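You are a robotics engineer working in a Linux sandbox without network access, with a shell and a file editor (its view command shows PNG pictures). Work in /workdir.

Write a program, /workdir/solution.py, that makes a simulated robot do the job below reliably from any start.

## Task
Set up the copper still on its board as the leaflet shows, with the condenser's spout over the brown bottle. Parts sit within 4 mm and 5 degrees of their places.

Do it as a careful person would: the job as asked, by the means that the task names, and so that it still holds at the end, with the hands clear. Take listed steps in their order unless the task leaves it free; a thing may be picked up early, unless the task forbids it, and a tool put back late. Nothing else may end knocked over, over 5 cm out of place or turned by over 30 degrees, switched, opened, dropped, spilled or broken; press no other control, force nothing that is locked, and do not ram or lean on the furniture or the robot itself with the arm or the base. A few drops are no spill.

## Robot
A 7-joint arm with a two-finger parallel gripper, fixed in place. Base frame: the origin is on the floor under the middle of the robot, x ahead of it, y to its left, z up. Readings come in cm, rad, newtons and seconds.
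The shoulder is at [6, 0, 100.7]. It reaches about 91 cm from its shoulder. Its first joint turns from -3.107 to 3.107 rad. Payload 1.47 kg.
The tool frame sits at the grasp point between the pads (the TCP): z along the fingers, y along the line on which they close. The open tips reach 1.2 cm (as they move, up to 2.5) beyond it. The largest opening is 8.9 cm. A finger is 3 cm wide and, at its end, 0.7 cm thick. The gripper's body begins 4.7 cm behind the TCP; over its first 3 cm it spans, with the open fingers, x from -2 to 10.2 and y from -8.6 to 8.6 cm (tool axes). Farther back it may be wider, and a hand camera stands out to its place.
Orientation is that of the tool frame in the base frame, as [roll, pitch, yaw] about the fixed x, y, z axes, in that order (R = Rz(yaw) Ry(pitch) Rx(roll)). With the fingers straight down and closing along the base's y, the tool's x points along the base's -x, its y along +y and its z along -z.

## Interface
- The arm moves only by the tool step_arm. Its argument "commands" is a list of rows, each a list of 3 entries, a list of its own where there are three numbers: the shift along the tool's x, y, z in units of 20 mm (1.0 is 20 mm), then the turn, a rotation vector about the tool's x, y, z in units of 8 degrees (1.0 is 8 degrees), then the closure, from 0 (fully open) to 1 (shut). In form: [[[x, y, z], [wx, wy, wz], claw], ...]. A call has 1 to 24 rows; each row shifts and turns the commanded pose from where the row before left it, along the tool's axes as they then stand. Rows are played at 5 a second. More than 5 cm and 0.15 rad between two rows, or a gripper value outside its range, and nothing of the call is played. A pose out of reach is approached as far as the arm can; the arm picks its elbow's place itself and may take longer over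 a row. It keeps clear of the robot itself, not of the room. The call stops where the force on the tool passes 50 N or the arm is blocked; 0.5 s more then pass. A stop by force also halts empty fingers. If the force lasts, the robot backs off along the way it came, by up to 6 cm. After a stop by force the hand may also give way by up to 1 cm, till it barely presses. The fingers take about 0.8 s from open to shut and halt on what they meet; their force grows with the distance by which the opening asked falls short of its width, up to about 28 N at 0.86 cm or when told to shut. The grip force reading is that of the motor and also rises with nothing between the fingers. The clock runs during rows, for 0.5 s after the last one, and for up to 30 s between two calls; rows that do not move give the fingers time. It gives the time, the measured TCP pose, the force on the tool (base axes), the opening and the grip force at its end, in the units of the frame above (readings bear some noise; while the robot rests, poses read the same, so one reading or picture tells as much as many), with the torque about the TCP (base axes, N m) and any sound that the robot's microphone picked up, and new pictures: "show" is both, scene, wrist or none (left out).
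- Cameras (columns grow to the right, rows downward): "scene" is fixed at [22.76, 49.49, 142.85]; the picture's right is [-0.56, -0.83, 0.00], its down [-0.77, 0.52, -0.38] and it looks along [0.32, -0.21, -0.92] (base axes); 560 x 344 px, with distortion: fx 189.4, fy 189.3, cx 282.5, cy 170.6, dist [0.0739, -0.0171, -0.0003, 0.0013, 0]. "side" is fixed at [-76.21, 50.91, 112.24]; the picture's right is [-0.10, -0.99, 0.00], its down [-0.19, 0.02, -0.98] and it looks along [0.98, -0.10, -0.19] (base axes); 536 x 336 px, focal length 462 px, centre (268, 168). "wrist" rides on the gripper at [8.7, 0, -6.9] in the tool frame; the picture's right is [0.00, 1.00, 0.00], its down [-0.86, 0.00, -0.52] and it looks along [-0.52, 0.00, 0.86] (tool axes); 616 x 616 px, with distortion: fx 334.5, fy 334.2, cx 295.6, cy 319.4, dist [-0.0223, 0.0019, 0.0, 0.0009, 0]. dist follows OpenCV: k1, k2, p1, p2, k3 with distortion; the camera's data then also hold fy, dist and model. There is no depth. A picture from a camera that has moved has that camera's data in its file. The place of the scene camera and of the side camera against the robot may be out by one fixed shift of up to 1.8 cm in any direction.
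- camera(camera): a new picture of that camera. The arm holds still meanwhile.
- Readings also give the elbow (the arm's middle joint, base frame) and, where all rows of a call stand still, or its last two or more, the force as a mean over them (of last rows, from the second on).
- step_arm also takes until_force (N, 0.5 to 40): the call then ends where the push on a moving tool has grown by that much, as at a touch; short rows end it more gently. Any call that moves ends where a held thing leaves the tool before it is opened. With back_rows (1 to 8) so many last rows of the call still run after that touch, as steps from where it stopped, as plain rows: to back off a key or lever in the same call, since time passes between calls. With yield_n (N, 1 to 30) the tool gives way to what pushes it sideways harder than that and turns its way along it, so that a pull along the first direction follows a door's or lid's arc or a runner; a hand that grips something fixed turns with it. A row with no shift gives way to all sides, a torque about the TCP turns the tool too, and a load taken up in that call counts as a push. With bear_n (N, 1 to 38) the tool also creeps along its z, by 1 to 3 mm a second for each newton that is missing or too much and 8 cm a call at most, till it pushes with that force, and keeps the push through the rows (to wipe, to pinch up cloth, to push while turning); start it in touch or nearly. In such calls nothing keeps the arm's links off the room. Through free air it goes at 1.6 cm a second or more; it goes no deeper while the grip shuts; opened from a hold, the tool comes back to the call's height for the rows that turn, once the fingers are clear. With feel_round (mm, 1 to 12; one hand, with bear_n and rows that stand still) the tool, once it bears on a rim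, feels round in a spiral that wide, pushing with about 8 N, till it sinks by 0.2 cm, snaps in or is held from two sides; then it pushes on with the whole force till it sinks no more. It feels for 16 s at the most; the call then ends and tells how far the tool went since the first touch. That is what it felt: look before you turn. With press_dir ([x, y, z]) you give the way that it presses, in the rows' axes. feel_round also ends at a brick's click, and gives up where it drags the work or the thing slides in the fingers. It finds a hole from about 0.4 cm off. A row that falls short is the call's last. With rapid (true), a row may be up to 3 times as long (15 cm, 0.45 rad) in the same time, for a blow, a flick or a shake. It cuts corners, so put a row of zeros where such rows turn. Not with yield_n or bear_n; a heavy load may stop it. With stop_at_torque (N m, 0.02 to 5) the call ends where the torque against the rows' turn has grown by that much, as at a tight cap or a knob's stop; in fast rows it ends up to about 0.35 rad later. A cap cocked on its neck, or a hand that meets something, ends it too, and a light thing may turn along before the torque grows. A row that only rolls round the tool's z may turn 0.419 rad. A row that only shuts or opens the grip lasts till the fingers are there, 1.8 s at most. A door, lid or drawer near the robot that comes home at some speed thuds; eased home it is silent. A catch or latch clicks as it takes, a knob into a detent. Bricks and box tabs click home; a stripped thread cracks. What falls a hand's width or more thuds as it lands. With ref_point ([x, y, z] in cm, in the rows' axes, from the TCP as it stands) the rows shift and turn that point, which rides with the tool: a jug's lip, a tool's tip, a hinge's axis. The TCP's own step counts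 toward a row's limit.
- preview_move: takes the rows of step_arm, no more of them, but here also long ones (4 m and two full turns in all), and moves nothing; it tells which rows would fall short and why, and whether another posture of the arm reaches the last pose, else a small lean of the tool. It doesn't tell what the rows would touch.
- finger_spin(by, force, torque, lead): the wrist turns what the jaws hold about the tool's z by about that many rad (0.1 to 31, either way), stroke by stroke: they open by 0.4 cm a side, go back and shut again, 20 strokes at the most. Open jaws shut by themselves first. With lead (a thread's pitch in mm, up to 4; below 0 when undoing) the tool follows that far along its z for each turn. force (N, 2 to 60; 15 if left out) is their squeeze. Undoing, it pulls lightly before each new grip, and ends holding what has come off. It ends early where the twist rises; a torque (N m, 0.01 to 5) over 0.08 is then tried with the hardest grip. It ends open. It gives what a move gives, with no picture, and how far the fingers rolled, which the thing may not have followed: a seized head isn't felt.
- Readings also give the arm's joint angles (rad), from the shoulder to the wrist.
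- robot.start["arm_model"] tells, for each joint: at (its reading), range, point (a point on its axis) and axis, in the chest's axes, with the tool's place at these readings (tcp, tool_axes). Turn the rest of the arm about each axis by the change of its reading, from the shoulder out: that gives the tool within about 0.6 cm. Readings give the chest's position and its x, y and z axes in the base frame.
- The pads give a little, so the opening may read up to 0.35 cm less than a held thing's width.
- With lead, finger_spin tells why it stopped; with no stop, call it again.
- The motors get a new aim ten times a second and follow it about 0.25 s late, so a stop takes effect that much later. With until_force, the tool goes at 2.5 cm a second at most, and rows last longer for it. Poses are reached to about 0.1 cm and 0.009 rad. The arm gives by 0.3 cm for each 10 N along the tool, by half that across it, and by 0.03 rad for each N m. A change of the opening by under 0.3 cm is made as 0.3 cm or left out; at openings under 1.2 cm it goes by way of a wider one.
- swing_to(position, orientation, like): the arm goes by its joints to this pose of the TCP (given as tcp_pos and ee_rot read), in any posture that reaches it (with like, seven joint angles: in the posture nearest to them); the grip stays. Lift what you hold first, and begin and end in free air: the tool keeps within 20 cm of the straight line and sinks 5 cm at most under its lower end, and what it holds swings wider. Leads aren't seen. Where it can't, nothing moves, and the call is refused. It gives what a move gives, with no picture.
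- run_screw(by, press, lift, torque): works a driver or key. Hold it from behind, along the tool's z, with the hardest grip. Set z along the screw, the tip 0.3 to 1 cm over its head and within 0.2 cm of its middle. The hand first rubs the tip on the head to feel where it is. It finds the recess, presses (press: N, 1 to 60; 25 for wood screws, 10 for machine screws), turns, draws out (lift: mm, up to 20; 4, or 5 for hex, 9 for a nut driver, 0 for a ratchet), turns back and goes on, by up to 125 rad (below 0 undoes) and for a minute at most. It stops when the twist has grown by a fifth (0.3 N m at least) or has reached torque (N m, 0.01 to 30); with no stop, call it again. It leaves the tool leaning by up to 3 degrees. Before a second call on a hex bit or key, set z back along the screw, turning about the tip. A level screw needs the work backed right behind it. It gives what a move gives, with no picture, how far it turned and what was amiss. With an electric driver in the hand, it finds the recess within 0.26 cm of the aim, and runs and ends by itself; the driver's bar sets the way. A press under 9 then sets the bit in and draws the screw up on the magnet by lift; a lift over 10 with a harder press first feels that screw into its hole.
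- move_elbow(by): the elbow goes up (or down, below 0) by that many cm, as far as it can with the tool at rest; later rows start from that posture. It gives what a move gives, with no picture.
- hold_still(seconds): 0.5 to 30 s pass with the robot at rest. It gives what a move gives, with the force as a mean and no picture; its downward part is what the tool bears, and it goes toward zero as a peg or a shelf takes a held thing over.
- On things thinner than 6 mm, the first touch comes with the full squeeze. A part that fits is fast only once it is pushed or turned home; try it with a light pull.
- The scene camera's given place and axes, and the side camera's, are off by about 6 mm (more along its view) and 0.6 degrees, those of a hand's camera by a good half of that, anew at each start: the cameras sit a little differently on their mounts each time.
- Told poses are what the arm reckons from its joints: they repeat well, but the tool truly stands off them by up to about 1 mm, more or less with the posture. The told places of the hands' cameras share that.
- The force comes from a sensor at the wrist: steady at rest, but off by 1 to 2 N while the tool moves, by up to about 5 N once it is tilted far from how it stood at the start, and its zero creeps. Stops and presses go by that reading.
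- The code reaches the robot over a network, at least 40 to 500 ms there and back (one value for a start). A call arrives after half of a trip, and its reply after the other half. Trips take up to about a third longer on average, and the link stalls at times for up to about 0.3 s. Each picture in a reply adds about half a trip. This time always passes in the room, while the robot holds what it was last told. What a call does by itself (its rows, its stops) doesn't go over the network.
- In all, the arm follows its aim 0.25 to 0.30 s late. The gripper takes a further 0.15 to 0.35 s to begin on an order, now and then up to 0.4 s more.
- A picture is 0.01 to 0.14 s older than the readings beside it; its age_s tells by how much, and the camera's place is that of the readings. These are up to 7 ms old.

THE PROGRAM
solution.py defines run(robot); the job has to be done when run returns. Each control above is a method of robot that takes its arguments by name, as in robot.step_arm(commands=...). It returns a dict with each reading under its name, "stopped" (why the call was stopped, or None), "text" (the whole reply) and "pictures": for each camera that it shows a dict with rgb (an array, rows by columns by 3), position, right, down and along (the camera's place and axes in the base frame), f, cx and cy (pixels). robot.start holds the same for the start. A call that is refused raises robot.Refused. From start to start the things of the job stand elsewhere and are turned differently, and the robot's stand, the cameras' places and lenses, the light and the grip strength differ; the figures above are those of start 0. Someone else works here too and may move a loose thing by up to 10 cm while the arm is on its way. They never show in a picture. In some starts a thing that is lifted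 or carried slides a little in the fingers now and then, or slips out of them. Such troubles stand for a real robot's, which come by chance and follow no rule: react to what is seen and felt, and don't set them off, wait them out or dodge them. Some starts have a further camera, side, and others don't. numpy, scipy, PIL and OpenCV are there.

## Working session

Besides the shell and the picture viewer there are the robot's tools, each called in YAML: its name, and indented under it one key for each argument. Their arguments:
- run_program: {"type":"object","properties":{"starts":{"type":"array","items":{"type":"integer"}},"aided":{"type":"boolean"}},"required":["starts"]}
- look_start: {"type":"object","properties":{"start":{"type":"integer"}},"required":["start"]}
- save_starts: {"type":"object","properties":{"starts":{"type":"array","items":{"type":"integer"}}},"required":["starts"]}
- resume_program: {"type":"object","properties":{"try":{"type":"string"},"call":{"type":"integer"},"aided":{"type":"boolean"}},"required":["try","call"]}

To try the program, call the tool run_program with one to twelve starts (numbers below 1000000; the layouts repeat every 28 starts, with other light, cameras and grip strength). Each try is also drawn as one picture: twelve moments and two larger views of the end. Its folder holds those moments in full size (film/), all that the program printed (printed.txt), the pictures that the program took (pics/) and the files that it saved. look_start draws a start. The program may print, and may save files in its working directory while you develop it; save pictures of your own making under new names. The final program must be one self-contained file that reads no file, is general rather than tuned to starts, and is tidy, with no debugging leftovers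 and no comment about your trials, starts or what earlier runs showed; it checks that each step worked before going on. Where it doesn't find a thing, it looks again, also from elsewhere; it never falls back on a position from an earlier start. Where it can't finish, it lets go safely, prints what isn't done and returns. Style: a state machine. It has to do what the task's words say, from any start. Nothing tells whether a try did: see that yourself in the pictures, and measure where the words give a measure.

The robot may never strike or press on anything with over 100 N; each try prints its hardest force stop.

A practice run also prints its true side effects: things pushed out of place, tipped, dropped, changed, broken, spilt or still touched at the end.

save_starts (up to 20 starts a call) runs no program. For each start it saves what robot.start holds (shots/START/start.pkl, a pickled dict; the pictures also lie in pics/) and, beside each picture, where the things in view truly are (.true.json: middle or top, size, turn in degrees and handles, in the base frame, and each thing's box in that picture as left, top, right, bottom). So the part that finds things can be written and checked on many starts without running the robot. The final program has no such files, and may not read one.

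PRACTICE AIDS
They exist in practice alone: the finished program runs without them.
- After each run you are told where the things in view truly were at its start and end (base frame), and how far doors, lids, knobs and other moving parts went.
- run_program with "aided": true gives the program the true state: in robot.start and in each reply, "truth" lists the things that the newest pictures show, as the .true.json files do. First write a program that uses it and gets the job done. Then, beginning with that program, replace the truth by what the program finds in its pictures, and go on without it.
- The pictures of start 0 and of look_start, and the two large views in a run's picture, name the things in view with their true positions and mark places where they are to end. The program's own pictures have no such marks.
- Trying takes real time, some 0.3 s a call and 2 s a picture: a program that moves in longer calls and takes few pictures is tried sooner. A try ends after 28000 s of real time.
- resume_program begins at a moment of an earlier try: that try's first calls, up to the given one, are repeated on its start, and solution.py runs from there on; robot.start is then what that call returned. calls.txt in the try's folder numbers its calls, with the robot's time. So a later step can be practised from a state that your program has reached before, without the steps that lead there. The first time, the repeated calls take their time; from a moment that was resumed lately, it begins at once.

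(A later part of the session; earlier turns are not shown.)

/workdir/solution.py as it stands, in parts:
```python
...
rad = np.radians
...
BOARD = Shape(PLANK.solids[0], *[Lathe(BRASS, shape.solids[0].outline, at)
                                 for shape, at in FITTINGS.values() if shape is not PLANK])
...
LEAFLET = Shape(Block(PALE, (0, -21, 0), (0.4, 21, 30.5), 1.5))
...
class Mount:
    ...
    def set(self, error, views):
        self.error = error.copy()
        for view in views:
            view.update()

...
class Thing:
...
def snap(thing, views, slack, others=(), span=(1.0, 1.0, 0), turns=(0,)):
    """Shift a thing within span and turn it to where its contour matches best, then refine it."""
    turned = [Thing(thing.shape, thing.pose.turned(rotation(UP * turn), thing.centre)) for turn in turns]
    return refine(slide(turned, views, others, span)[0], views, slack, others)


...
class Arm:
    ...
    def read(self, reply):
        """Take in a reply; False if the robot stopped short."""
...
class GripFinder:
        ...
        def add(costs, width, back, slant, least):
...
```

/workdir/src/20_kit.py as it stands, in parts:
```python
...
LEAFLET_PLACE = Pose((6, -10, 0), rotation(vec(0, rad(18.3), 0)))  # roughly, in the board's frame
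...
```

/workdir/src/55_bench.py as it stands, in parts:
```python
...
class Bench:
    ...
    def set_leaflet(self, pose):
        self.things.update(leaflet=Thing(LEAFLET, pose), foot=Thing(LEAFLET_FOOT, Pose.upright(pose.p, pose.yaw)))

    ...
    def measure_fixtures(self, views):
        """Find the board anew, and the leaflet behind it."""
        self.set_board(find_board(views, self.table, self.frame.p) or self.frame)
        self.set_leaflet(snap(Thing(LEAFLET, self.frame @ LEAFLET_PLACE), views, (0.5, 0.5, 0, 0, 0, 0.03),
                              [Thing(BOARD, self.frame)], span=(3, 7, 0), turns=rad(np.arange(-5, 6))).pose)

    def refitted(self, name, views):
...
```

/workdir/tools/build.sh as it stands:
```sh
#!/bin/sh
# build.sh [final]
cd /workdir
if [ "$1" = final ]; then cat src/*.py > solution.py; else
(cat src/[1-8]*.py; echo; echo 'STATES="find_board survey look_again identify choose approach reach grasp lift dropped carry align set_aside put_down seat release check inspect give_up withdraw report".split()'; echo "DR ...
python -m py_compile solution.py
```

```bash
cd /workdir; cat src/80_job.py src/90_run.py
```

```text
# ---------------------------------------------------------------------------
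# The job
# ---------------------------------------------------------------------------

# Where to look for the board from: turns of the arm about its shoulder, round after round.
LOOKOUTS = rad([[-5, 25, 55], [70, 40, 10], [-20, -45, -70], [85, 110, 135]])
# Where to look for the parts: x and y in the board's frame, the hand's heading against the board, its tilt.
SURVEYS = ([(-8, -24, -60, 30), (-4, -24, 20, 20), (-12, 0, 0, 15), (-2, 0, 70, 30),
            (6, 22, 50, 35), (-8, 24, -30, 20), (4, 12, -50, 30)],
           [(10, 26, 0, 40), (-10, 26, 60, 20), (-12, 10, -60, 20), (0, -4, 0, 40),
            (-12, -10, 60, 20), (0, -18, -30, 40), (-8, -30, -20, 10)])
# Sideways shifts (cm) with which to try again where a part lands on a rim.
NUDGES = [vec(0, 0, 0)] + [level(angle, size) for size in (0.15, 0.3) for angle in rad([0, 180, 90, 270])]
TOUCH, PUSH = 4.0, 7.0  # N
SEATED = 0.35
TWISTED = 0.3  # the upper arm's roll from which the elbow is set upright again


class Job:
    """A state machine: each state is a method that does one step, checks it and returns the next state."""

    def __init__(self, robot):
        self.arm = Arm(robot)
        self.kin = self.arm.kin
        self.bench = None
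        self.part = self.grip = self.goal = None  # what is being moved, how, and where to
        self.parking = False  # whether the goal is only a spot on the table
        self.held = None  # the thing in the fingers, in the tool frame
        self.taken = None  # that thing's pose in the tool frame, and the hand's pose, as the fingers shut
        self.misses = []  # hand poses at which they didn't get hold
        self.unsure = False  # whether the part was let go higher than expected
        self.views = []
        self.lost = []  # where parts were last seen
        self.vetted = {}  # parts, as they stood, that will still be within reach at their turn
        self.tries = Counter()
        self.problem = None  # why the job can't be finished

    def run(self):
        state = self.find_board
        while state:
            try:
                state = state()
            except Exception as error:
                state = self.fail(f"{type(error).__name__} in {state.__name__}: {error}")

    # Helpers

    def again(self, what, limit):
        """Count a try; False once there have been too many."""
        self.tries[what] += 1
        return self.tries[what] <= limit

    def fail(self, problem):
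        self.problem = self.problem or problem
        return self.give_up if self.again("give up", 3) else self.report

    def lose(self, names):
        """Forget where these parts are, and with them all that stood on them."""
        bench, names = self.bench, set(names)
        for name, part in PARTS.items():
            if name in names or (name in bench.fixed and names.intersection(bench.bases(part))):
                names.add(name)
                bench.fixed.discard(name)
                self.lost.append(bench.things.pop(name).centre)
        bench.shaken |= names
        return self.look_again

    def planner(self):
        balls = laden_balls(self.arm.width, self.held) if self.held else hand_balls(self.arm.opening)
        return Planner(self.kin, balls, self.bench.obstacles())

    def go(self, *goals):
        """Go to the first of the goals to which there is a free way; False if the hand didn't get there."""
        arm, planner = self.arm, self.planner()
        height = self.bench.table + (0 if self.held else COIL.height + 2)  # an empty hand passes over the parts
        ways = (planner.route(arm.aim, goal, margin, height) for margin in (2.0, 0.8) for goal in goals)
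        way = next(filter(None, ways), [])
        for stop in way:
            if abs(arm.joints[2]) > TWISTED and planner.may_swing(arm.joints, arm.aim):
                arm.swing(arm.aim)
            if not self.intact() or not arm.travel(stop):
                return False
        return bool(way)

    def look_at(self, target, distance, heading, tilt):
        """A list with a picture of the target, empty if the hand finds no place to take it from."""
        return [self.arm.look()] if self.go(*self.planner().vantages(target, distance, heading, tilt)[:4]) else []

    def look_round(self, target, distance):
        bearing = self.kin.azimuth(target)
        return sum((self.look_at(target, distance, bearing + rad(turn), rad(tilt))
                    for turn, tilt in ((-70, 5), (0, 45), (70, 5))), [])

    def vanished(self, views):
        """The parts that the views don't show; one that was in its place gets a closer look first."""
        bench = self.bench
        return [name for name in bench.gone(PARTS, views)
                if name not in bench.fixed or bench.gone([name], self.look_round(bench.things[name].centre, 27))]

    def finder(self, bench, part):
        return GripFinder(self.kin, part, bench.obstacles(part.name), self.misses)

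    def standoff(self, hand):
        """The pose from which the hand comes in to the part, or to which it leaves."""
        pose = self.bench.things[self.part.name].pose
        return backed(hand, STANDOFF, self.finder(self.bench, self.part).descents([hand], self.grip.hold, pose)[1][0])

    def held_thing(self, hand):
        return Thing(self.held.shape, hand @ self.held.pose)

    def intact(self):
        """False if the fingers have lost what they held."""
        return not self.held or self.grip.hold.fills(self.arm.width, 0.6)

    def gauge(self, view):
        """Note it if the view shows that the part has slid or swung in the fingers."""
        (pose, then), hand, others = self.taken, view.tool, self.bench.others()
        downs = [-UP, -hand.R @ then.R[2]] if angle_between(hand.R[2], then.R[2]) > rad(15) else [-UP]
        loose = self.part.name in self.bench.shaken and self.part.shape is not DIAL
        fit = slid(Thing(self.part.shape, hand @ pose), view, downs, others, loose)
        unmoved = refine(self.held_thing(hand), [view], UNMOVED, others)
        if clarity(fit, [view], others) > 1.3 * clarity(unmoved, [view], others):
            self.held = Thing(fit.shape, hand.inverse() @ fit.pose)

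    def seated_hand(self):
        """The hand's pose when what it holds is at its goal."""
        place = self.goal if self.parking else self.bench.place(self.part)
        if not self.parking and not self.part.shape.keyed:
            place = Pose.upright(place.p, self.goal.yaw)
        return place @ self.held.pose.inverse()

    # Finding things

    def find_board(self):
        """Look down from high up, further round each time, till the board shows."""
        arm, kin = self.arm, self.kin
        if not self.again("board", len(LOOKOUTS)):
            return self.fail("the board is nowhere to be seen")
        high = kin.shoulder[2] + 17
        arm.travel(arm.aim.shifted(UP * max(high - arm.aim.p[2], 0)))
        turns = LOOKOUTS[self.tries["board"] - 1]
        for turn in sorted(turns, reverse=bool(kin.azimuth(arm.aim.p) > turns[1])):
            arm.swing(hand_pose(kin.around(turn, 44, high), turn, rad(31)))
            self.views.append(arm.look())
        height = table_height(calibrate(arm.mount, self.views))
        frame = height and find_board(self.views, height, kin.around(turns[1], 45, 0))
        if not frame:
            return self.find_board
        self.bench = Bench(frame)
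        return self.survey

    def survey(self):
        """Take pictures all over the table, from other places than the time before."""
        bench, first = self.bench, not self.tries["survey"]
        stops = SURVEYS[self.tries["survey"] % len(SURVEYS)]
        self.tries["survey"] += 1
        bench.cluttered, views = True, []
        if (bench.frame.local(self.arm.aim.p)[1] > 0) != (stops[0][1] > 0):
            stops = stops[::-1]
        for x, y, heading, tilt in stops:
            views += self.look_at(bench.frame((x, y, 3)), 34, bench.frame.yaw + rad(heading), rad(tilt))
        if first:
            calibrate(self.arm.mount, self.views + views)
            bench.measure_fixtures(self.views + views)
        self.views = views
        return self.identify

    def look_again(self):
        """Look round the places where parts were last seen."""
        bench, places = self.bench, self.lost
        if not self.again("lost", 15):
            return self.fail("parts keep getting lost")
        self.go(Planner(self.kin, hand_balls(OPEN), bench.obstacles()).hover(self.arm.aim, 0))
        self.arm.grip(OPEN)
        bench.cluttered, self.lost, self.views = True, [], []
        for i, place in enumerate(places):
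            if all(norm((place - other)[:2]) > 8 for other in places[:i]):
                self.views += self.look_round(place * [1, 1, 0] + UP * (bench.table + 4), 32)
        gone = self.vanished(self.views)
        if gone:
            self.lose(gone)
            self.lost = []
        return self.identify

    def identify(self):
        """Find the missing parts in the last pictures, and look closely at the doubtful ones."""
        bench, seen = self.bench, []
        for part, thing in bench.search(self.views):
            if part.name not in bench.things and len(seen) < 4 and all(norm(thing.centre - p) > 3 for p in seen):
                seen.append(thing.centre)
                bench.search(self.look_round(thing.centre, 25), LIKELY, thing.centre)
        if bench.missing() and self.again(("missing", bench.missing()[0].name), 2):
            return self.survey
        bench.cluttered, self.views = False, []
        return self.choose

    # Deciding

    def way_to_place(self, bench, name):
        part = PARTS[name]
        return self.finder(bench, part).best_handling(bench.things[name].pose, [bench.place(part)], part.shape.keyed)

    def way_to_park(self, bench, name):
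        """The best way to stand a part on a free spot or, if it has fallen awkwardly, to lay it there."""
        part, pose, robot = PARTS[name], bench.things[name].pose, self.kin.shoulder

        def way_to_stand(start, room):
            return self.finder(room, part).best_handling(start, room.stands(part, robot), part.shape is PIPE)

        stand = way_to_stand(pose, bench)
        if pose.lean < FALLEN or stand and (stand.cost < HARD or self.tries["laid", name]):
            return stand
        future, berths = bench.at_turn_of(name), bench.berths(part, pose, robot)
        berths = list(itertools.islice((berth for berth in berths if way_to_stand(berth, future)), 3)) or berths
        lay = self.finder(bench, part).best_handling(pose, berths, part.shape.keyed)
        if stand or lay:
            return lay if lay and not (stand and stand.cost < lay.cost + 2) else stand
        return self.finder(bench, part).best_handling(pose, bench.shifts(part, pose, robot), part.shape.keyed)

    def rescue(self):
        """A handling that moves a part away before the growing still shuts it in, or None."""
        bench = self.bench
        for name in bench.loose()[1:]:
            thing = bench.things.get(name)
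            if thing and self.vetted.get(name) is not thing and bench.things["plank"].distance(thing.centre, 9) < 9:
                later = self.way_to_place(bench.at_turn_of(name), name)
                if later and later.cost < HARD:
                    self.vetted[name] = thing
                    continue
                now = self.way_to_park(bench, name)
                if now and not (later and later.cost < now.cost + 1) and self.again(("rescue", name), 6):
                    return now
        return None

    def make_room(self, name):
        """A handling that parks the part for a new grip, or else a neighbour that is in the hand's way."""
        bench = self.bench
        found, centre = self.way_to_park(bench, name), bench.things[name].centre
        neighbours = [other for other in bench.loose() if other != name and other in bench.things]
        for other in sorted(neighbours, key=lambda other: norm(bench.things[other].centre - centre))[:3]:
            aside = not found and self.way_to_park(bench, other)
            if aside and self.way_to_park(bench.with_part(other, aside.goal), name):
                return aside
        return found

    def choose(self):
        """Tick off what is in its place, and decide what to move next, by which grip and where to."""
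        bench = self.bench
        if self.problem:
            return self.give_up
        if not bench.loose():
            return self.inspect
        part = PARTS[bench.loose()[0]]
        if part.name not in bench.things:
            return self.fail(f"the {part.name} is nowhere to be seen")
        if bench.in_place(part, rad(2.5 if self.tries[part.name] < 3 else 4)):
            bench.fixed.add(part.name)
            return self.choose
        rescue = self.rescue()
        if not rescue and not self.again(part.name, 16):
            return self.fail(f"the {part.name} doesn't get to its place")
        lying = bench.things[part.name].fallen and part.shape is not DIAL
        burden = bench.burden(part.name)
        direct = None if rescue or lying or burden else self.way_to_place(bench, part.name)
        handling = rescue or direct or self.make_room(burden or part.name)
        if not handling:
            return self.fail(f"the hand has no room to take the {part.name}")
        self.part, self.grip, self.goal, self.parking = handling.part, handling.grip, handling.goal, not direct
        return self.approach

    # Moving a part

    def approach(self):
        """Come near in two steps, and see each time that the part and its neighbours are where they were."""
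        arm, bench, name = self.arm, self.bench, self.part.name
        thing, arm.opening = bench.things[name], self.grip.hold.opening
        heading, tilt, _ = hand_angles(thing.pose @ self.grip.hand)
        views = self.look_at(thing.centre, 27, heading + rad(30), max(tilt, rad(10)))
        if name in bench.shaken:
            views += self.look_at(thing.centre, 22, heading - rad(60), rad(40))
        gone = bench.gone(bench.loose(), views[-1:])
        if gone:
            return self.lose(gone)
        if name in bench.shaken and views:
            bench.things[name] = bench.relocated(name, views) or thing
            if angle_between(bench.things[name].pose.axis, thing.pose.axis) > rad(7) and self.again(("askew", name), 3):
                return self.choose
        if not self.go(self.standoff(bench.things[name].pose @ self.grip.hand)):
            return self.lose([name])
        self.views = views + [arm.look()]
        gone = bench.gone(bench.loose(), self.views[-1:])
        if gone or not self.confirm():
            return self.lose(gone or [name])
        pose = bench.things[name].pose
        cramped = np.isinf(self.finder(bench, self.part).descents([pose @ self.grip.hand], self.grip.hold, pose)[0][0])
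        return self.choose if cramped and self.again(("cramped", name), 2) else self.reach

    def confirm(self):
        """False if the newest view shows that the part isn't where it was; else all the views refine its pose."""
        bench, name = self.bench, self.part.name
        hidden = share_in_sight(bench.things[name], self.views[-1], bench.others(name)) < 0.2
        fit = (hidden or bench.refitted(name, self.views[-1:])) and bench.refitted(name, self.views)
        bench.things[name] = fit or bench.things[name]
        return bool(fit)

    def reach(self):
        """Bring the open fingers round the part."""
        arm = self.arm
        hand = self.bench.things[self.part.name].pose @ self.grip.hand
        outside = self.standoff(hand)
        if arm.travel(outside) and (arm.creep(hand, 0.4, TOUCH) or arm.pose.near(hand, 0.4, 0.05)):
            self.views.append(arm.look())
            if self.confirm():
                return self.grasp
        self.misses.append(hand)
        arm.travel(outside, 1.5)
        return self.lose([self.part.name])

    def grasp(self):
        """Shut the fingers, and see by their opening that they are on the part."""
        arm, hold, name = self.arm, self.grip.hold, self.part.name
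        arm.grip(hold.width + 0.5)
        arm.grip(hold.width - 1.1)
        if not hold.fills(arm.width, 0.45):
            self.misses.append(arm.aim)
            arm.grip(hold.opening)
            arm.travel(self.standoff(arm.aim), 1.5)
            return self.lose([name])
        pose = arm.pose.inverse() @ self.bench.things.pop(name).pose
        middle, axis = (pose @ self.grip.frame)(UP * (hold.low + hold.high) / 2), (pose @ self.grip.frame).axis
        pose = pose.turned(turn_onto(axis, axis * [1, 0, 1]), middle)  # the pads square and centre it
        self.held = Thing(self.part.shape, pose.shifted(vec(0, -middle[1], 0)))
        self.taken, self.unsure, self.tries["carry"] = (self.held.pose, arm.pose), False, 0
        return self.lift

    def lift(self):
        """Raise the part straight up till it is clear of what it stood on or in."""
        arm, planner = self.arm, self.planner()
        poses = [arm.aim.shifted(UP * rise) for rise in np.arange(0.8, self.part.depth + 1.7, 0.4)]
        gaps = np.minimum(planner.rate(poses)[0], 0.7)
        arm.creep(poses[int(np.argmax(gaps > gaps.max() - 0.05))], 0.4, 20)
        return self.dropped if not self.intact() else self.put_down if self.parking else self.carry

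    def dropped(self):
        """Note where the part left the fingers."""
        self.lost.append(self.held_thing(self.arm.pose).centre)
        self.bench.shaken.add(self.part.name)
        self.held, self.tries["laid", self.part.name] = None, 0
        self.arm.grip(self.grip.hold.opening)
        return self.look_again

    def peeks(self, view, side):
        """Poses to one side of the part's place from which its base shows past it, the best first."""
        bench, planner = self.bench, self.planner()
        hover = planner.hover(self.seated_hand(), self.part.depth + 2)
        heading = hand_angles(hover)[0]
        poses = [hover.shifted(level(heading, -back) + level(heading + np.pi / 2, side * aside) + UP * up)
                 for back in (-3, 1, 5, 9) for aside in (3, 7) for up in (0, 4)]
        poses = [pose for pose, gap in zip(poses, planner.rate(poses, 0.3)[0]) if gap > 1.2]

        def worth(pose):
            there, held = view.imagined(pose), self.held_thing(pose)
            shares = [share_in_sight(bench.things[name], there, bench.others(name) + [held])
                      for name in bench.bases(self.part)]
            return min(shares) - 0.02 * norm(pose.p - hover.p)

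        return sorted(poses, key=worth, reverse=True)

    def carry(self):
        """Bring the part near its place, and take a picture of it and its base from either side."""
        if not self.again("carry", 2):
            return self.set_aside
        views = []
        for side in (-1, 1):
            arrived = self.go(*self.peeks(self.views[-1], side)[:3])
            if not self.intact():
                return self.dropped
            if arrived:
                views.append(self.arm.look())
        if not views:
            return self.carry
        self.views = views
        return self.align

    def align(self):
        """Measure how the part sits in the fingers and where its base stands."""
        bench = self.bench
        self.gauge(self.views[-1])
        views = [view.without(self.held_thing(view.tool)) for view in self.views]
        for name in bench.bases(self.part):
            fit = bench.refitted(name, views)
            if not fit:
                return self.carry
            bench.things[name] = fit
        return self.seat

    def seat(self):
        """Lower the part onto its base."""
        if self.go(self.planner().hover(self.seated_hand(), self.part.depth + 2)) and self.insert():
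            return self.release
        return self.carry if self.intact() else self.dropped

    def insert(self):
        """Lower the part till it bears, with nudges if it lands on a rim. True if it has gone in by its depth."""
        arm, depth = self.arm, self.part.depth
        for count, nudge in enumerate(NUDGES):
            aim = self.seated_hand().shifted(nudge)
            if arm.travel(aim.shifted(UP * (depth + (0.5 if count else 1.2))), 1.2) and self.intact():
                arm.creep(aim.shifted(UP * -0.6), 0.12, PUSH)
            if not self.intact():
                return False
            if self.proud() > SEATED and count % 4 == 0:
                self.gauge(arm.look())
            self.unsure = abs(self.proud()) > SEATED
            if self.proud() < np.clip(depth - 1, SEATED, 1.2):
                return True
            arm.creep(arm.aim.shifted(UP * 0.6), 0.3, 20)
        arm.travel(self.seated_hand().shifted(UP * (depth + 2)), 1.2)
        return False

    def proud(self):
        """How much higher the part is than its goal."""
        return self.arm.pose.p[2] - self.seated_hand().p[2]

    def set_aside(self):
        """Choose a spot on the table for the part in the fingers."""
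        bench, part, robot, planner = self.bench, self.part, self.kin.shoulder, self.planner()
        if not self.again("set aside", 12):
            return self.fail(f"the {part.name} can't be put down")
        spots = bench.stands(part, robot) + bench.berths(part, self.held_thing(self.arm.aim).pose, robot)
        for spot in spots[self.tries["put down", part.name] % len(spots):]:
            spins = HEADINGS[:1 if part.shape is PIPE or part.shape.keyed and spot.lean > FALLEN else None]
            goals = [spot @ Pose.upright((0, 0, 0), spin) for spin in spins]
            hands = [goal @ self.held.pose.inverse() for goal in goals]
            costs = self.finder(bench, part).descents(hands, self.grip.hold, spot)[0]
            costs += [0.005 * planner.effort(self.arm.aim, hand) if level_enough(hand) else np.inf for hand in hands]
            if np.isfinite(costs.min()):
                self.goal, self.parking = goals[costs.argmin()], True
                return self.put_down
        return self.fail(f"there is no room for the {part.name}")

    def put_down(self):
        """Lower the part onto the table, or into the rack."""
        arm, bench, name = self.arm, self.bench, self.part.name
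        racked = name in RACKED and self.goal.lean < FALLEN
        if self.go(self.planner().hover(self.seated_hand(), 2 + racked * self.part.depth)) and self.intact():
            view = arm.look()
            self.gauge(view)
            if racked:
                rack = bench.refitted("rack", [view.without(self.held_thing(view.tool))]) or bench.things["rack"]
                self.goal, bench.things["rack"] = rack.pose @ bench.things["rack"].pose.inverse() @ self.goal, rack
                if self.insert():
                    return self.release
            elif arm.travel(self.seated_hand().shifted(UP * 1.5), 1.2):
                arm.creep(self.seated_hand().shifted(UP * -1.0), 0.12, TOUCH)
                if self.intact() and self.proud() < 1.2:
                    self.tries["laid", name] = int(self.goal.lean > FALLEN)
                    return self.release
        self.tries["put down", name] += 1
        return self.set_aside if self.intact() else self.dropped

    def release(self):
        """Let go and back away."""
        arm = self.arm
        self.bench.things[self.part.name] = self.held_thing(self.seated_hand())
        self.held = None
        arm.grip(self.grip.hold.opening)
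        arm.travel(self.standoff(arm.aim), 1.5)
        return self.check

    def check(self):
        """See that the part stands where it was put; if that is in doubt, see from all sides how it stands."""
        bench, name = self.bench, self.part.name
        thing, views = bench.things[name], [self.arm.look()]
        fit = bench.refitted(name, views)
        if not fit or not fit.pose.near(thing.pose, 0.35, 0.05) or self.unsure or self.part.shape is CUP:
            fit = bench.relocated(name, views + self.look_round(thing.centre, 24))
        if not fit:
            return self.lose([name])
        bench.things[name] = fit
        if fit.upright and self.part.shape is not DIAL:
            bench.shaken.discard(name)
        if self.part.shape is COIL and not self.parking:  # it may have turned the cup
            bench.things["cup"] = bench.refitted("cup", views) or bench.things["cup"]
            if not bench.in_place(PARTS["cup"]):
                bench.fixed.discard("cup")
        return self.choose

    # Ending

    def inspect(self):
        """Look the whole still over."""
        gone = self.vanished(self.look_round(self.bench.frame((0, 1, 16)), 36))
        return self.lose(gone) if gone else self.withdraw

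    def give_up(self):
        """Put down what the fingers hold: on a free spot or, failing that, on what is below."""
        if self.held and self.tries["give up"] == 1:
            return self.set_aside
        if self.held:
            self.arm.creep(self.arm.aim.shifted(UP * (self.bench.table - self.arm.aim.p[2])), 0.4, TOUCH)
            self.held = None
            self.arm.grip(self.grip.hold.opening)
        return self.withdraw if self.bench else self.report

    def withdraw(self):
        """Take the hand clear of the table."""
        kin = self.kin
        azimuth = kin.azimuth(self.bench.frame.p)
        self.go(hand_pose(kin.around(azimuth, 34, kin.shoulder[2] + 15), azimuth, rad(10)))
        return self.report

    def report(self):
        if self.problem:
            print(f"Not in place: {', '.join(self.bench.loose() if self.bench else PARTS)}. Reason: {self.problem}.")
        else:
            print("The still is set up.")
        return None


def run(robot):
    Job(robot).run()
```

```bash
cd /workdir; python - <<'EOF'
p='src/55_bench.py'
s=open(p).read()
old='''        self.set_leaflet(snap(Thing(LEAFLET, self.frame @ LEAFLET_PLACE), views, (0.5, 0.5, 0, 0, 0, 0.03),
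                              [Thing(BOARD, self.frame)], span=(3, 7, 0), turns=rad(np.arange(-5, 6))).pose)
'''
new='''        leaflet, board = Thing(LEAFLET, self.frame @ LEAFLET_PLACE), Thing(BOARD, self.frame)
        for span, turns in (((3, 7, 0), np.arange(-5, 6)), ((0.6, 0.6, 0), np.arange(-1, 1.1, 0.5))):
            leaflet = snap(leaflet, views, (0.5, 0.5, 0, 0, 0, 0.03), [board], span, rad(turns))
        self.set_leaflet(leaflet.pose)
'''
assert old in s
open(p,'w').write(s.replace(old,new))
EOF
tools/build.sh final; awk 'length>120' solution.py | wc -l; wc -l solution.py
python - <<'EOF'
import ast,re,collections
src=open('/workdir/solution.py').read()
t=ast.parse(src)
names=set()
for n in ast.walk(t):
    if isinstance(n,(ast.FunctionDef,ast.ClassDef)): names.add(n.name)
for n in t.body:
    if isinstance(n,ast.Assign):
        for x in ast.walk(n.targets[0]):
            if isinstance(x,ast.Name): names.add(x.id)
    if isinstance(n,(ast.Import,ast.ImportFrom)):
        for a in n.names: names.add(a.asname or a.name)
c=collections.Counter(re.findall(r'[A-Za-z_]\w*',src))
print([n for n in names if c[n]<2])
print(re.findall(r'open\(|truth|pickle|print\(',src))
EOF
cp solution.py tools/final_v4.py; rm -rf /tmp/src_v4; cp -r src /tmp/src_v4; df -h /workdir | tail -1
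```

```text
0
2305 solution.py
['__call__', '__matmul__']
['print(', 'print(']
/dev/vda        252G  8.8G   73G  11% /
```

run_program:
  starts: [1120,1121,1122,1123,1124,1125,1126,1127,1128,1129,1130,1131]
  aided: false

```text
start 1120: the program ran to its end; ended at 988 s after 424 calls; force stops 0; side effects: none; picture: runs/040_start1120/film.png
truly, at the start (base frame, cm): spirit burner middle [30.2, 41.1, 75.1], turned 39.0 degrees; stove ring middle [43.6, 64.9, 75.8], turned -58.0 degrees; copper pot middle [23.8, 55.0, 76.9], turned -131.0 degrees; herb sieve middle [38.9, 43.8, 74.8], turned -133.0 degrees; herb column middle [50.6, 71.7, 75.6], turned -47.0 degrees; onion head middle [31.7, 70.7, 76.6], turned 73.0 degrees; receiver bottle middle [46.7, 37.6, 76.6], turned 144.0 degrees; condenser cup middle [65.4, 27.2, 76.3], turned -158.0 degrees; cooling coil middle [61.9, 13.7, 77.5], turned 16.0 degrees; swan neck pipe middle [40.9, 33.8, 79.7], turned -45.0 degrees; dial thermometer middle [56.4, 31.5, 74.9], turned 130.0 degrees; mug middle [77.1, -17.7, 95.7], turned -45.0 degrees
truly, at the end (base frame, cm): spirit burner middle [46.9, 49.6, 76.7], turned 30.0 degrees; stove ring middle [46.9, 49.8, 77.4], turned -108.0 degrees; copper pot middle [46.8, 49.7, 83.3], turned -130.0 degrees; herb sieve middle [46.8, 49.9, 86.8], turned -132.0 degrees; herb column middle [46.7, 49.7, 88.8], turned -112.0 degrees; onion head middle [46.7, 49.7, 94.0], turned 80.0 degrees; receiver bottle middle [59.8, 36.9, 78.2], turned -144.0 degrees; condenser cup middle [56.6, 40.1, 86.0], turned -44.0 degrees; cooling coil middle [55.0, 41.7, 87.6], turned 16.0 degrees; swan neck pipe middle [50.8, 45.7, 96.4], turned -44.0 degrees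; dial thermometer middle [56.4, 31.5, 74.9], turned 130.0 degrees
truly, parts that move: kettle lid turns from 0 (shut) to 82 (open) degrees: -0 at the start, -0 to -0 on the way, -0 at the end; kettle switch turns from 0 (shut) to 14 (open) degrees: 0 at the start, 0 to 0 on the way, 0 at the end
Not in place: thermometer. Reason: the thermometer is nowhere to be seen.

start 1121: the program ran to its end; ended at 819 s after 440 calls; force stops 0; side effects: none; picture: runs/040_start1121/film.png
truly, at the start (base frame, cm): spirit burner middle [37.9, 18.3, 75.1], turned 3.0 degrees; stove ring middle [46.7, 28.8, 75.8], turned 91.0 degrees; copper pot middle [33.6, 29.1, 76.9], turned -97.0 degrees; herb sieve middle [39.3, -7.6, 74.8], turned 48.0 degrees; herb column middle [56.8, 16.3, 75.6], turned 151.0 degrees; onion head middle [58.8, 26.1, 76.6], turned -102.0 degrees; receiver bottle middle [47.5, -32.1, 76.6], turned 1.0 degrees; condenser cup middle [36.8, -24.4, 76.3], turned 0.0 degrees; cooling coil middle [48.4, -23.7, 77.5], turned 63.0 degrees; swan neck pipe middle [32.8, -0.1, 79.7], turned -90.0 degrees; dial thermometer middle [41.7, 6.1, 74.8], turned 92.0 degrees
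truly, at the end (base frame, cm): spirit burner middle [48.4, 7.0, 76.7], turned 3.0 degrees; stove ring middle [48.3, 7.0, 77.4], turned 91.0 degrees; copper pot middle [48.3, 7.0, 83.3], turned -98.0 degrees; herb sieve middle [48.2, 7.0, 86.8], turned 48.0 degrees; herb column middle [48.3, 7.0, 88.8], turned 141.0 degrees; onion head middle [48.4, 7.0, 94.0], turned -152.0 degrees; receiver bottle middle [48.4, -11.3, 78.2], turned -128.0 degrees; condenser cup middle [48.4, -6.6, 86.0], turned -90.0 degrees; cooling coil middle [48.5, -4.4, 87.6], turned 46.0 degrees; swan neck pipe middle [48.5, 1.3, 96.4], turned -90.0 degrees; dial thermometer middle [48.5, 5.6, 102.1], turned 30.0 degrees; still leaflet middle [61.6, -11.0, 87.5], turned -90.0 degrees
truly, parts that move: kettle lid turns from 0 (shut) to 82 (open) degrees: -0 at the start, -0 to -0 on the way, -0 at the end; kettle switch turns from 0 (shut) to 14 (open) degrees: 0 at the start, 0 to 0 on the way, 0 at the end
The still is set up.

start 1122: the program ran to its end; ended at 615 s after 331 calls; force stops 0; side effects: none; picture: runs/040_start1122/film.png
truly, at the start (base frame, cm): spirit burner middle [20.3, 43.7, 75.1], turned -63.0 degrees; stove ring middle [22.7, 57.1, 75.8], turned -32.0 degrees; copper pot middle [10.3, 51.4, 76.9], turned -46.0 degrees; herb sieve middle [33.2, 36.4, 74.8], turned 57.0 degrees; herb column middle [37.4, 63.2, 75.6], turned 118.0 degrees; onion head middle [28.3, 71.9, 76.6], turned 166.0 degrees; receiver bottle middle [43.2, 15.2, 76.6], turned -107.0 degrees; condenser cup middle [47.8, 25.3, 76.3], turned 57.0 degrees; cooling coil middle [61.2, 24.1, 77.5], turned -51.0 degrees; swan neck pipe middle [30.3, 30.2, 79.7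], turned -45.0 degrees; dial thermometer middle [32.1, 21.7, 74.8], turned 13.0 degrees
truly, at the end (base frame, cm): spirit burner middle [36.4, 46.2, 76.7], turned -62.0 degrees; stove ring middle [36.3, 46.3, 77.4], turned -28.0 degrees; copper pot middle [36.3, 46.2, 83.3], turned -46.0 degrees; herb sieve middle [36.2, 46.3, 86.8], turned 58.0 degrees; herb column middle [36.3, 46.2, 88.8], turned 167.0 degrees; onion head middle [36.2, 46.2, 94.0], turned 146.0 degrees; receiver bottle middle [49.3, 33.3, 78.2], turned -157.0 degrees; condenser cup middle [45.9, 36.7, 86.0], turned -44.0 degrees; cooling coil middle [44.5, 38.3, 87.6], turned -36.0 degrees; swan neck pipe middle [40.4, 42.2, 96.4], turned -44.0 degrees; dial thermometer middle [37.2, 45.2, 102.1], turned 9.0 degrees
truly, parts that move: kettle lid turns from 0 (shut) to 82 (open) degrees: -0 at the start, -0 to -0 on the way, -0 at the end; kettle switch turns from 0 (shut) to 14 (open) degrees: 0 at the start, 0 to 0 on the way, 0 at the end
The still is set up.

start 1123: the program did not end by itself; ended at 41 s after 23 calls; force stops 0; side effects: none; picture: runs/040_start1123/film.png
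truly, at the start (base frame, cm): spirit burner middle [37.5, 16.6, 75.1], turned 176.0 degrees; stove ring middle [49.6, 33.7, 75.8], turned -84.0 degrees; copper pot middle [36.3, 34.8, 76.9], turned 16.0 degrees; herb sieve middle [45.4, 23.4, 74.8], turned -48.0 degrees; herb column middle [65.1, 19.0, 75.6], turned -160.0 degrees; onion head middle [61.5, 31.8, 76.6], turned -124.0 degrees; receiver bottle middle [37.9, -28.3, 76.6], turned 149.0 degrees; condenser cup middle [41.3, -8.7, 76.3], turned 70.0 degrees; cooling coil middle [53.2, -18.4, 77.5], turned 41.0 degrees; swan neck pipe middle [37.8, 4.9, 79.7], turned -90.0 degrees; dial thermometer middle [56.8, -10.0, 74.5], turned -118.0 degrees; still leaflet middle [67.7, -8.0, 87.5], turned -90.0 degrees; kettle lid middle [51.1, -53.5, 112.5], turned to -0.0 degrees (shut 0.0, open 82.0); kettle base middle [51.0, -53.2, 92.1], turned -90.0 degrees; kettle middle [51.0, -56.3, 102.4], turned -90.0 degrees; kettle switch middle [41.3, -58.7, 94.8], turned to 0.0 degrees (shut 0.0, open 14.0)
truly, at the end (base frame, cm): spirit burner middle [37.5, 16.6, 75.1], turned 176.0 degrees; stove ring middle [49.6, 33.7, 75.8], turned -84.0 degrees; copper pot middle [36.3, 34.8, 76.9], turned 16.0 degrees; herb sieve middle [45.4, 23.4, 74.8], turned -48.0 degrees; herb column middle [65.1, 19.0, 75.6], turned -160.0 degrees; onion head middle [61.5, 31.8, 76.6], turned -124.0 degrees; receiver bottle middle [37.9, -28.3, 76.6], turned 149.0 degrees; condenser cup middle [41.3, -8.7, 76.3], turned 70.0 degrees; cooling coil middle [53.2, -18.4, 77.5], turned 41.0 degrees; swan neck pipe middle [37.8, 4.9, 79.7], turned -90.0 degrees; dial thermometer middle [56.8, -10.0, 74.5], turned -118.0 degrees;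 still leaflet middle [67.7, -8.0, 87.5], turned -90.0 degrees; kettle base middle [51.0, -53.2, 92.1], turned -90.0 degrees
truly, parts that move: kettle lid turns from 0 (shut) to 82 (open) degrees: -0 at the start, -0 to -0 on the way, -0 at the end; kettle switch turns from 0 (shut) to 14 (open) degrees: 0 at the start, 0 to 0 on the way, 0 at the end

start 1124: the program ran to its end; ended at 545 s after 313 calls; force stops 0; side effects: none; picture: runs/040_start1124/film.png
truly, at the start (base frame, cm): spirit burner middle [23.6, 39.1, 75.1], turned 79.0 degrees; stove ring middle [15.2, 60.5, 75.8], turned -33.0 degrees; copper pot middle [5.8, 52.3, 76.9], turned 40.0 degrees; herb sieve middle [15.2, 42.5, 74.8], turned -82.0 degrees; herb column middle [31.6, 63.5, 75.6], turned 67.0 degrees; onion head middle [21.5, 69.3, 76.6], turned -50.0 degrees; receiver bottle middle [30.4, 32.4, 76.6], turned 81.0 degrees; condenser cup middle [44.3, 13.8, 76.3], turned -74.0 degrees; cooling coil middle [49.2, 27.1, 77.5], turned -139.0 degrees; swan neck pipe middle [23.2, 30.2, 79.7], turned -45.0 degrees; dial thermometer middle [30.9, 15.9, 74.8], turned -105.0 degrees
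truly, at the end (base frame, cm): spirit burner middle [29.2, 46.3, 76.7], turned 119.0 degrees; stove ring middle [29.2, 46.3, 77.4], turned -33.0 degrees; copper pot middle [29.2, 46.2, 83.3], turned 38.0 degrees; herb sieve middle [29.3, 46.3, 86.8], turned -72.0 degrees; herb column middle [29.2, 46.2, 88.8], turned 79.0 degrees; onion head middle [29.2, 46.2, 94.0], turned -100.0 degrees; receiver bottle middle [42.1, 33.4, 78.2], turned 1.0 degrees; condenser cup middle [38.9, 36.7, 86.0], turned -44.0 degrees; cooling coil middle [37.4, 38.2, 87.6], turned -139.0 degrees; swan neck pipe middle [33.3, 42.2, 96.4], turned -44.0 degrees; dial thermometer middle [30.2, 45.2, 102.1], turned -101.0 degrees; still leaflet middle [52.1, 42.9, 87.5], turned -46.0 degrees
truly, parts that move: kettle lid turns from 0 (shut) to 82 (open) degrees: -0 at the start, -0 to -0 on the way, -0 at the end; kettle switch turns from 0 (shut) to 14 (open) degrees: 0 at the start, 0 to 0 on the way, 0 at the end
The still is set up.

start 1125: the program ran to its end; ended at 579 s after 306 calls; force stops 0; side effects: none; picture: runs/040_start1125/film.png
truly, at the start (base frame, cm): spirit burner middle [46.2, 66.8, 75.1], turned -9.0 degrees; stove ring middle [28.2, 60.0, 75.8], turned -45.0 degrees; copper pot middle [18.8, 51.9, 76.9], turned 143.0 degrees; herb sieve middle [32.1, 45.0, 74.8], turned 153.0 degrees; herb column middle [41.3, 60.5, 75.6], turned -48.0 degrees; onion head middle [36.2, 71.2, 76.6], turned 0.0 degrees; receiver bottle middle [50.2, 27.2, 76.6], turned 133.0 degrees; condenser cup middle [56.5, 16.8, 76.3], turned -17.0 degrees; cooling coil middle [64.1, 23.6, 77.5], turned -103.0 degrees; swan neck pipe middle [37.4,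 30.2, 79.7], turned -45.0 degrees; dial thermometer middle [56.2, 28.7, 74.8], turned -48.0 degrees; mug middle [73.5, -21.2, 95.7], turned -45.0 degrees; kettle lid middle [88.1, -1.8, 112.5], turned to -0.0 degrees (shut 0.0, open 82.0); kettle switch middle [84.9, -12.3, 94.8], turned to 0.0 degrees (shut 0.0, open 14.0)
truly, at the end (base frame, cm): spirit burner middle [43.4, 46.2, 76.7], turned -89.0 degrees; stove ring middle [43.5, 46.2, 77.4], turned -45.0 degrees; copper pot middle [43.4, 46.2, 83.3], turned 143.0 degrees; herb sieve middle [43.4, 46.3, 86.8], turned 153.0 degrees; herb column middle [43.4, 46.2, 88.8], turned -58.0 degrees; onion head middle [43.3, 46.2, 94.0], turned 0.0 degrees; receiver bottle middle [56.3, 33.3, 78.2], turned -157.0 degrees; condenser cup middle [52.9, 36.7, 86.0], turned -45.0 degrees; cooling coil middle [51.5, 38.3, 87.6], turned -93.0 degrees; swan neck pipe middle [47.4, 42.3, 96.4], turned -44.0 degrees; dial thermometer middle [44.3, 45.3, 102.1], turned -75.0 degrees
truly, parts that move: kettle lid turns from 0 (shut) to 82 (open) degrees: -0 at the start, -0 to -0 on the way, -0 at the end; kettle switch turns from 0 (shut) to 14 (open) degrees: 0 at the start, 0 to 0 on the way, 0 at the end
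The still is set up.

start 1126: the program ran to its end; ended at 557 s after 312 calls; force stops 0; side effects: none; picture: runs/040_start1126/film.png
truly, at the start (base frame, cm): spirit burner middle [27.2, 49.8, 75.1], turned -113.0 degrees; stove ring middle [26.8, 66.0, 75.8], turned -39.0 degrees; copper pot middle [17.9, 57.5, 76.9], turned -42.0 degrees; herb sieve middle [41.3, 66.0, 74.8], turned -118.0 degrees; herb column middle [32.6, 56.7, 75.6], turned 35.0 degrees; onion head middle [36.1, 75.7, 76.6], turned -34.0 degrees; receiver bottle middle [62.8, 31.9, 76.6], turned 41.0 degrees; condenser cup middle [53.5, 26.7, 76.3], turned 157.0 degrees; cooling coil middle [70.6, 26.2, 77.5], turned 163.0 degrees; swan neck pipe middle [37.4, 37.3, 79.7], turned -45.0 degrees; dial thermometer middle [43.3, 42.4, 74.8], turned 126.0 degrees
truly, at the end (base frame, cm): spirit burner middle [43.3, 53.2, 76.7], turned -113.0 degrees; stove ring middle [43.4, 53.2, 77.4], turned -39.0 degrees; copper pot middle [43.3, 53.3, 83.3], turned -41.0 degrees; herb sieve middle [43.4, 53.2, 86.8], turned -119.0 degrees; herb column middle [43.3, 53.2, 88.8], turned 5.0 degrees; onion head middle [43.2, 53.3, 94.0], turned -74.0 degrees; receiver bottle middle [56.2, 40.3, 78.2], turned 21.0 degrees; condenser cup middle [52.9, 43.7, 86.0], turned -44.0 degrees; cooling coil middle [51.3, 45.2, 87.6], turned -167.0 degrees; swan neck pipe middle [47.3, 49.2, 96.4], turned -45.0 degrees; dial thermometer middle [44.2, 52.3, 102.1], turned 122.0 degrees
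truly, parts that move: kettle lid turns from 0 (shut) to 82 (open) degrees: -0 at the start, -0 to -0 on the way, -0 at the end; kettle switch turns from 0 (shut) to 14 (open) degrees: 0 at the start, 0 to 0 on the way, 0 at the end
The still is set up.

start 1127: the program ran to its end; ended at 620 s after 319 calls; force stops 0; side effects: none; picture: runs/040_start1127/film.png
truly, at the start (base frame, cm): spirit burner middle [29.6, 35.9, 75.1], turned -46.0 degrees; stove ring middle [25.3, 55.2, 75.8], turned 40.0 degrees; copper pot middle [17.3, 44.0, 76.9], turned -1.0 degrees; herb sieve middle [45.0, 49.9, 74.8], turned 33.0 degrees; herb column middle [43.2, 58.4, 75.6], turned 136.0 degrees; onion head middle [32.5, 63.1, 76.6], turned 18.0 degrees; receiver bottle middle [64.2, 17.0, 76.6], turned -3.0 degrees; condenser cup middle [58.1, 4.9, 76.3], turned 81.0 degrees; cooling coil middle [40.9, 29.1, 77.5], turned 103.0 degrees; swan neck pipe middle [37.4, 23.1, 79.7], turned -45.0 degrees; dial thermometer middle [49.8, 19.7, 74.8], turned 23.0 degrees; still leaflet middle [67.2, 34.0, 87.5], turned -44.0 degrees
truly, at the end (base frame, cm): spirit burner middle [43.4, 39.2, 76.7], turned -46.0 degrees; stove ring middle [43.3, 39.1, 77.4], turned 40.0 degrees; copper pot middle [43.4, 39.2, 83.3], turned -1.0 degrees; herb sieve middle [43.3, 39.2, 86.8], turned -35.0 degrees; herb column middle [43.4, 39.2, 88.8], turned 136.0 degrees; onion head middle [43.3, 39.2, 94.0], turned 13.0 degrees; receiver bottle middle [56.3, 26.1, 78.2], turned -23.0 degrees; condenser cup middle [52.9, 29.5, 86.0], turned -45.0 degrees; cooling coil middle [51.4, 31.1, 87.6], turned 103.0 degrees; swan neck pipe middle [47.4, 35.2, 96.4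], turned -45.0 degrees; dial thermometer middle [44.3, 38.2, 102.1], turned 28.0 degrees
truly, parts that move: kettle lid turns from 0 (shut) to 82 (open) degrees: -0 at the start, -0 to -0 on the way, -0 at the end; kettle switch turns from 0 (shut) to 14 (open) degrees: 0 at the start, 0 to 0 on the way, 0 at the end
The still is set up.

start 1128: the program ran to its end; ended at 585 s after 335 calls; force stops 0; side effects: none; picture: runs/040_start1128/film.png
truly, at the start (base frame, cm): spirit burner middle [27.4, 30.6, 75.1], turned 105.0 degrees; stove ring middle [23.2, 51.2, 75.8], turned -38.0 degrees; copper pot middle [11.9, 42.4, 76.9], turned -11.0 degrees; herb sieve middle [22.0, 36.0, 74.8], turned -53.0 degrees; herb column middle [43.5, 50.5, 75.6], turned -26.0 degrees; onion head middle [31.9, 58.2, 76.6], turned -146.0 degrees; receiver bottle middle [53.4, 11.8, 76.6], turned -60.0 degrees; condenser cup middle [56.1, 0.6, 76.3], turned -130.0 degrees; cooling coil middle [37.9, 23.5, 77.5], turned -62.0 degrees; swan neck pipe middle [33.8, 19.6, 79.7], turned -45.0 degrees; dial thermometer middle [50.1, 16.5, 74.8], turned -123.0 degrees; still leaflet middle [62.7, 31.2, 87.5], turned -48.0 degrees
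truly, at the end (base frame, cm): spirit burner middle [39.8, 35.5, 76.7], turned 105.0 degrees; stove ring middle [39.8, 35.7, 77.4], turned -38.0 degrees; copper pot middle [39.8, 35.6, 83.3], turned -21.0 degrees; herb sieve middle [39.8, 35.7, 86.8], turned -102.0 degrees; herb column middle [39.8, 35.6, 88.8], turned 25.0 degrees; onion head middle [39.8, 35.7, 94.0], turned 155.0 degrees; receiver bottle middle [52.8, 22.6, 78.2], turned -119.0 degrees; condenser cup middle [49.4, 26.1, 86.0], turned -45.0 degrees; cooling coil middle [48.0, 27.6, 87.6], turned -62.0 degrees; swan neck pipe middle [43.9, 31.7, 96.4], turned -45.0 degrees; dial thermometer middle [40.8, 34.7, 102.1], turned -128.0 degrees; still leaflet middle [62.7, 31.2, 87.5], turned -48.0 degrees
truly, parts that move: kettle lid turns from 0 (shut) to 82 (open) degrees: -0 at the start, -0 to -0 on the way, -0 at the end; kettle switch turns from 0 (shut) to 14 (open) degrees: 0 at the start, 0 to 0 on the way, 0 at the end
The still is set up.

start 1129: the program ran to its end; ended at 589 s after 321 calls; force stops 0; side effects: none; picture: runs/040_start1129/film.png
truly, at the start (base frame, cm): spirit burner middle [17.6, 40.6, 75.1], turned -111.0 degrees; stove ring middle [15.1, 58.5, 75.8], turned -156.0 degrees; copper pot middle [9.1, 47.2, 76.9], turned -45.0 degrees; herb sieve middle [24.7, 52.7, 74.8], turned -78.0 degrees; herb column middle [34.4, 58.5, 75.6], turned -75.0 degrees; onion head middle [25.2, 65.6, 76.6], turned -40.0 degrees; receiver bottle middle [39.9, 21.4, 76.6], turned 80.0 degrees; condenser cup middle [49.6, 11.1, 76.3], turned 127.0 degrees; cooling coil middle [54.0, 23.2, 77.5], turned -91.0 degrees; swan neck pipe middle [26.8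, 26.7, 79.7], turned -45.0 degrees; dial thermometer middle [31.8, 31.7, 74.8], turned 144.0 degrees
truly, at the end (base frame, cm): spirit burner middle [32.7, 42.7, 76.7], turned -111.0 degrees; stove ring middle [32.8, 42.7, 77.4], turned -156.0 degrees; copper pot middle [32.8, 42.6, 83.3], turned -45.0 degrees; herb sieve middle [32.8, 42.6, 86.8], turned -97.0 degrees; herb column middle [32.8, 42.5, 88.8], turned -66.0 degrees; onion head middle [32.8, 42.4, 94.0], turned -90.0 degrees; receiver bottle middle [45.7, 29.7, 78.2], turned 20.0 degrees; condenser cup middle [42.4, 33.0, 86.0], turned -45.0 degrees; cooling coil middle [41.0, 34.5, 87.6], turned -91.0 degrees; swan neck pipe middle [37.0, 38.5, 96.4], turned -44.0 degrees; dial thermometer middle [33.8, 41.5, 102.1], turned 149.0 degrees; still leaflet middle [57.2, 38.2, 87.5], turned -44.0 degrees
truly, parts that move: kettle lid turns from 0 (shut) to 82 (open) degrees: -0 at the start, -0 to -0 on the way, -0 at the end; kettle switch turns from 0 (shut) to 14 (open) degrees: 0 at the start, 0 to 0 on the way, 0 at the end
The still is set up.

start 1130: the program ran to its end; ended at 720 s after 340 calls; force stops 0; side effects: none; picture: runs/040_start1130/film.png
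truly, at the start (base frame, cm): spirit burner middle [19.8, 41.4, 75.1], turned 49.0 degrees; stove ring middle [9.5, 66.4, 75.8], turned -47.0 degrees; copper pot middle [5.8, 50.8, 76.9], turned -26.0 degrees; herb sieve middle [23.8, 62.4, 74.8], turned -162.0 degrees; herb column middle [26.7, 71.9, 75.6], turned 130.0 degrees; onion head middle [17.2, 75.0, 76.6], turned -44.0 degrees; receiver bottle middle [30.8, 33.0, 76.6], turned -44.0 degrees; condenser cup middle [37.7, 13.1, 76.3], turned 166.0 degrees; cooling coil middle [46.1, 23.2, 77.5], turned -106.0 degrees; swan neck pipe middle [19.7, 33.8, 79.7], turned -45.0 degrees; dial thermometer middle [41.5, 31.8, 74.8], turned -71.0 degrees; still leaflet middle [48.1, 46.4, 87.5], turned -45.0 degrees
truly, at the end (base frame, cm): spirit burner middle [25.6, 49.7, 76.7], turned 78.0 degrees; stove ring middle [25.7, 49.7, 77.4], turned -47.0 degrees; copper pot middle [25.6, 49.8, 83.3], turned -25.0 degrees; herb sieve middle [25.7, 49.8, 86.8], turned -151.0 degrees; herb column middle [25.5, 49.7, 88.8], turned 132.0 degrees; onion head middle [25.5, 49.7, 94.0], turned -95.0 degrees; receiver bottle middle [38.6, 36.9, 78.2], turned -14.0 degrees; condenser cup middle [35.1, 40.1, 86.0], turned -46.0 degrees; cooling coil middle [33.8, 41.7, 87.6], turned -105.0 degrees; swan neck pipe middle [29.6, 45.7, 96.4], turned -44.0 degrees; dial thermometer middle [26.5, 48.8, 102.1], turned -77.0 degrees; still leaflet middle [48.1, 46.4, 87.5], turned -45.0 degrees
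truly, parts that move: kettle lid turns from 0 (shut) to 82 (open) degrees: -0 at the start, -0 to -0 on the way, -0 at the end; kettle switch turns from 0 (shut) to 14 (open) degrees: 0 at the start, 0 to 0 on the way, 0 at the end
The still is set up.

start 1131: the program did not end by itself; ended at 45 s after 25 calls; force stops 0; side effects: none; picture: runs/040_start1131/film.png
truly, at the start (base frame, cm): spirit burner middle [16.6, 41.4, 75.1], turned -78.0 degrees; stove ring middle [18.4, 63.8, 75.8], turned -44.0 degrees; copper pot middle [9.3, 52.2, 76.9], turned -154.0 degrees; herb sieve middle [31.4, 37.2, 74.8], turned 62.0 degrees; herb column middle [34.7, 61.5, 75.6], turned 20.0 degrees; onion head middle [29.5, 71.1, 76.6], turned -125.0 degrees; receiver bottle middle [53.3, 28.0, 76.6], turned 161.0 degrees; condenser cup middle [40.6, 27.9, 76.3], turned -64.0 degrees; cooling coil middle [51.1, 19.7, 77.5], turned -89.0 degrees; swan neck pipe middle [26.8, 33.8, 79.7], turned -45.0 degrees; dial thermometer middle [40.2, 17.2, 74.8], turned 143.0 degrees
truly, at the end (base frame, cm): spirit burner middle [16.6, 41.4, 75.1], turned -78.0 degrees; stove ring middle [18.4, 63.8, 75.8], turned -44.0 degrees; copper pot middle [9.3, 52.2, 76.9], turned -154.0 degrees; herb sieve middle [31.4, 37.2, 74.8], turned 62.0 degrees; herb column middle [34.7, 61.5, 75.6], turned 20.0 degrees; onion head middle [29.5, 71.1, 76.6], turned -125.0 degrees; receiver bottle middle [53.3, 28.0, 76.6], turned 161.0 degrees; condenser cup middle [40.6, 27.9, 76.3], turned -64.0 degrees; cooling coil middle [51.1, 19.7, 77.5], turned -89.0 degrees; swan neck pipe middle [26.8, 33.8, 79.7], turned -45.0 degrees; dial thermometer middle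 [40.2, 17.2, 74.8], turned 143.0 degrees; still leaflet middle [57.0, 45.7, 87.5], turned -45.0 degrees
truly, parts that move: kettle lid turns from 0 (shut) to 82 (open) degrees: -0 at the start, -0 to -0 on the way, -0 at the end; kettle switch turns from 0 (shut) to 14 (open) degrees: 0 at the start, 0 to 0 on the way, 0 at the end
```

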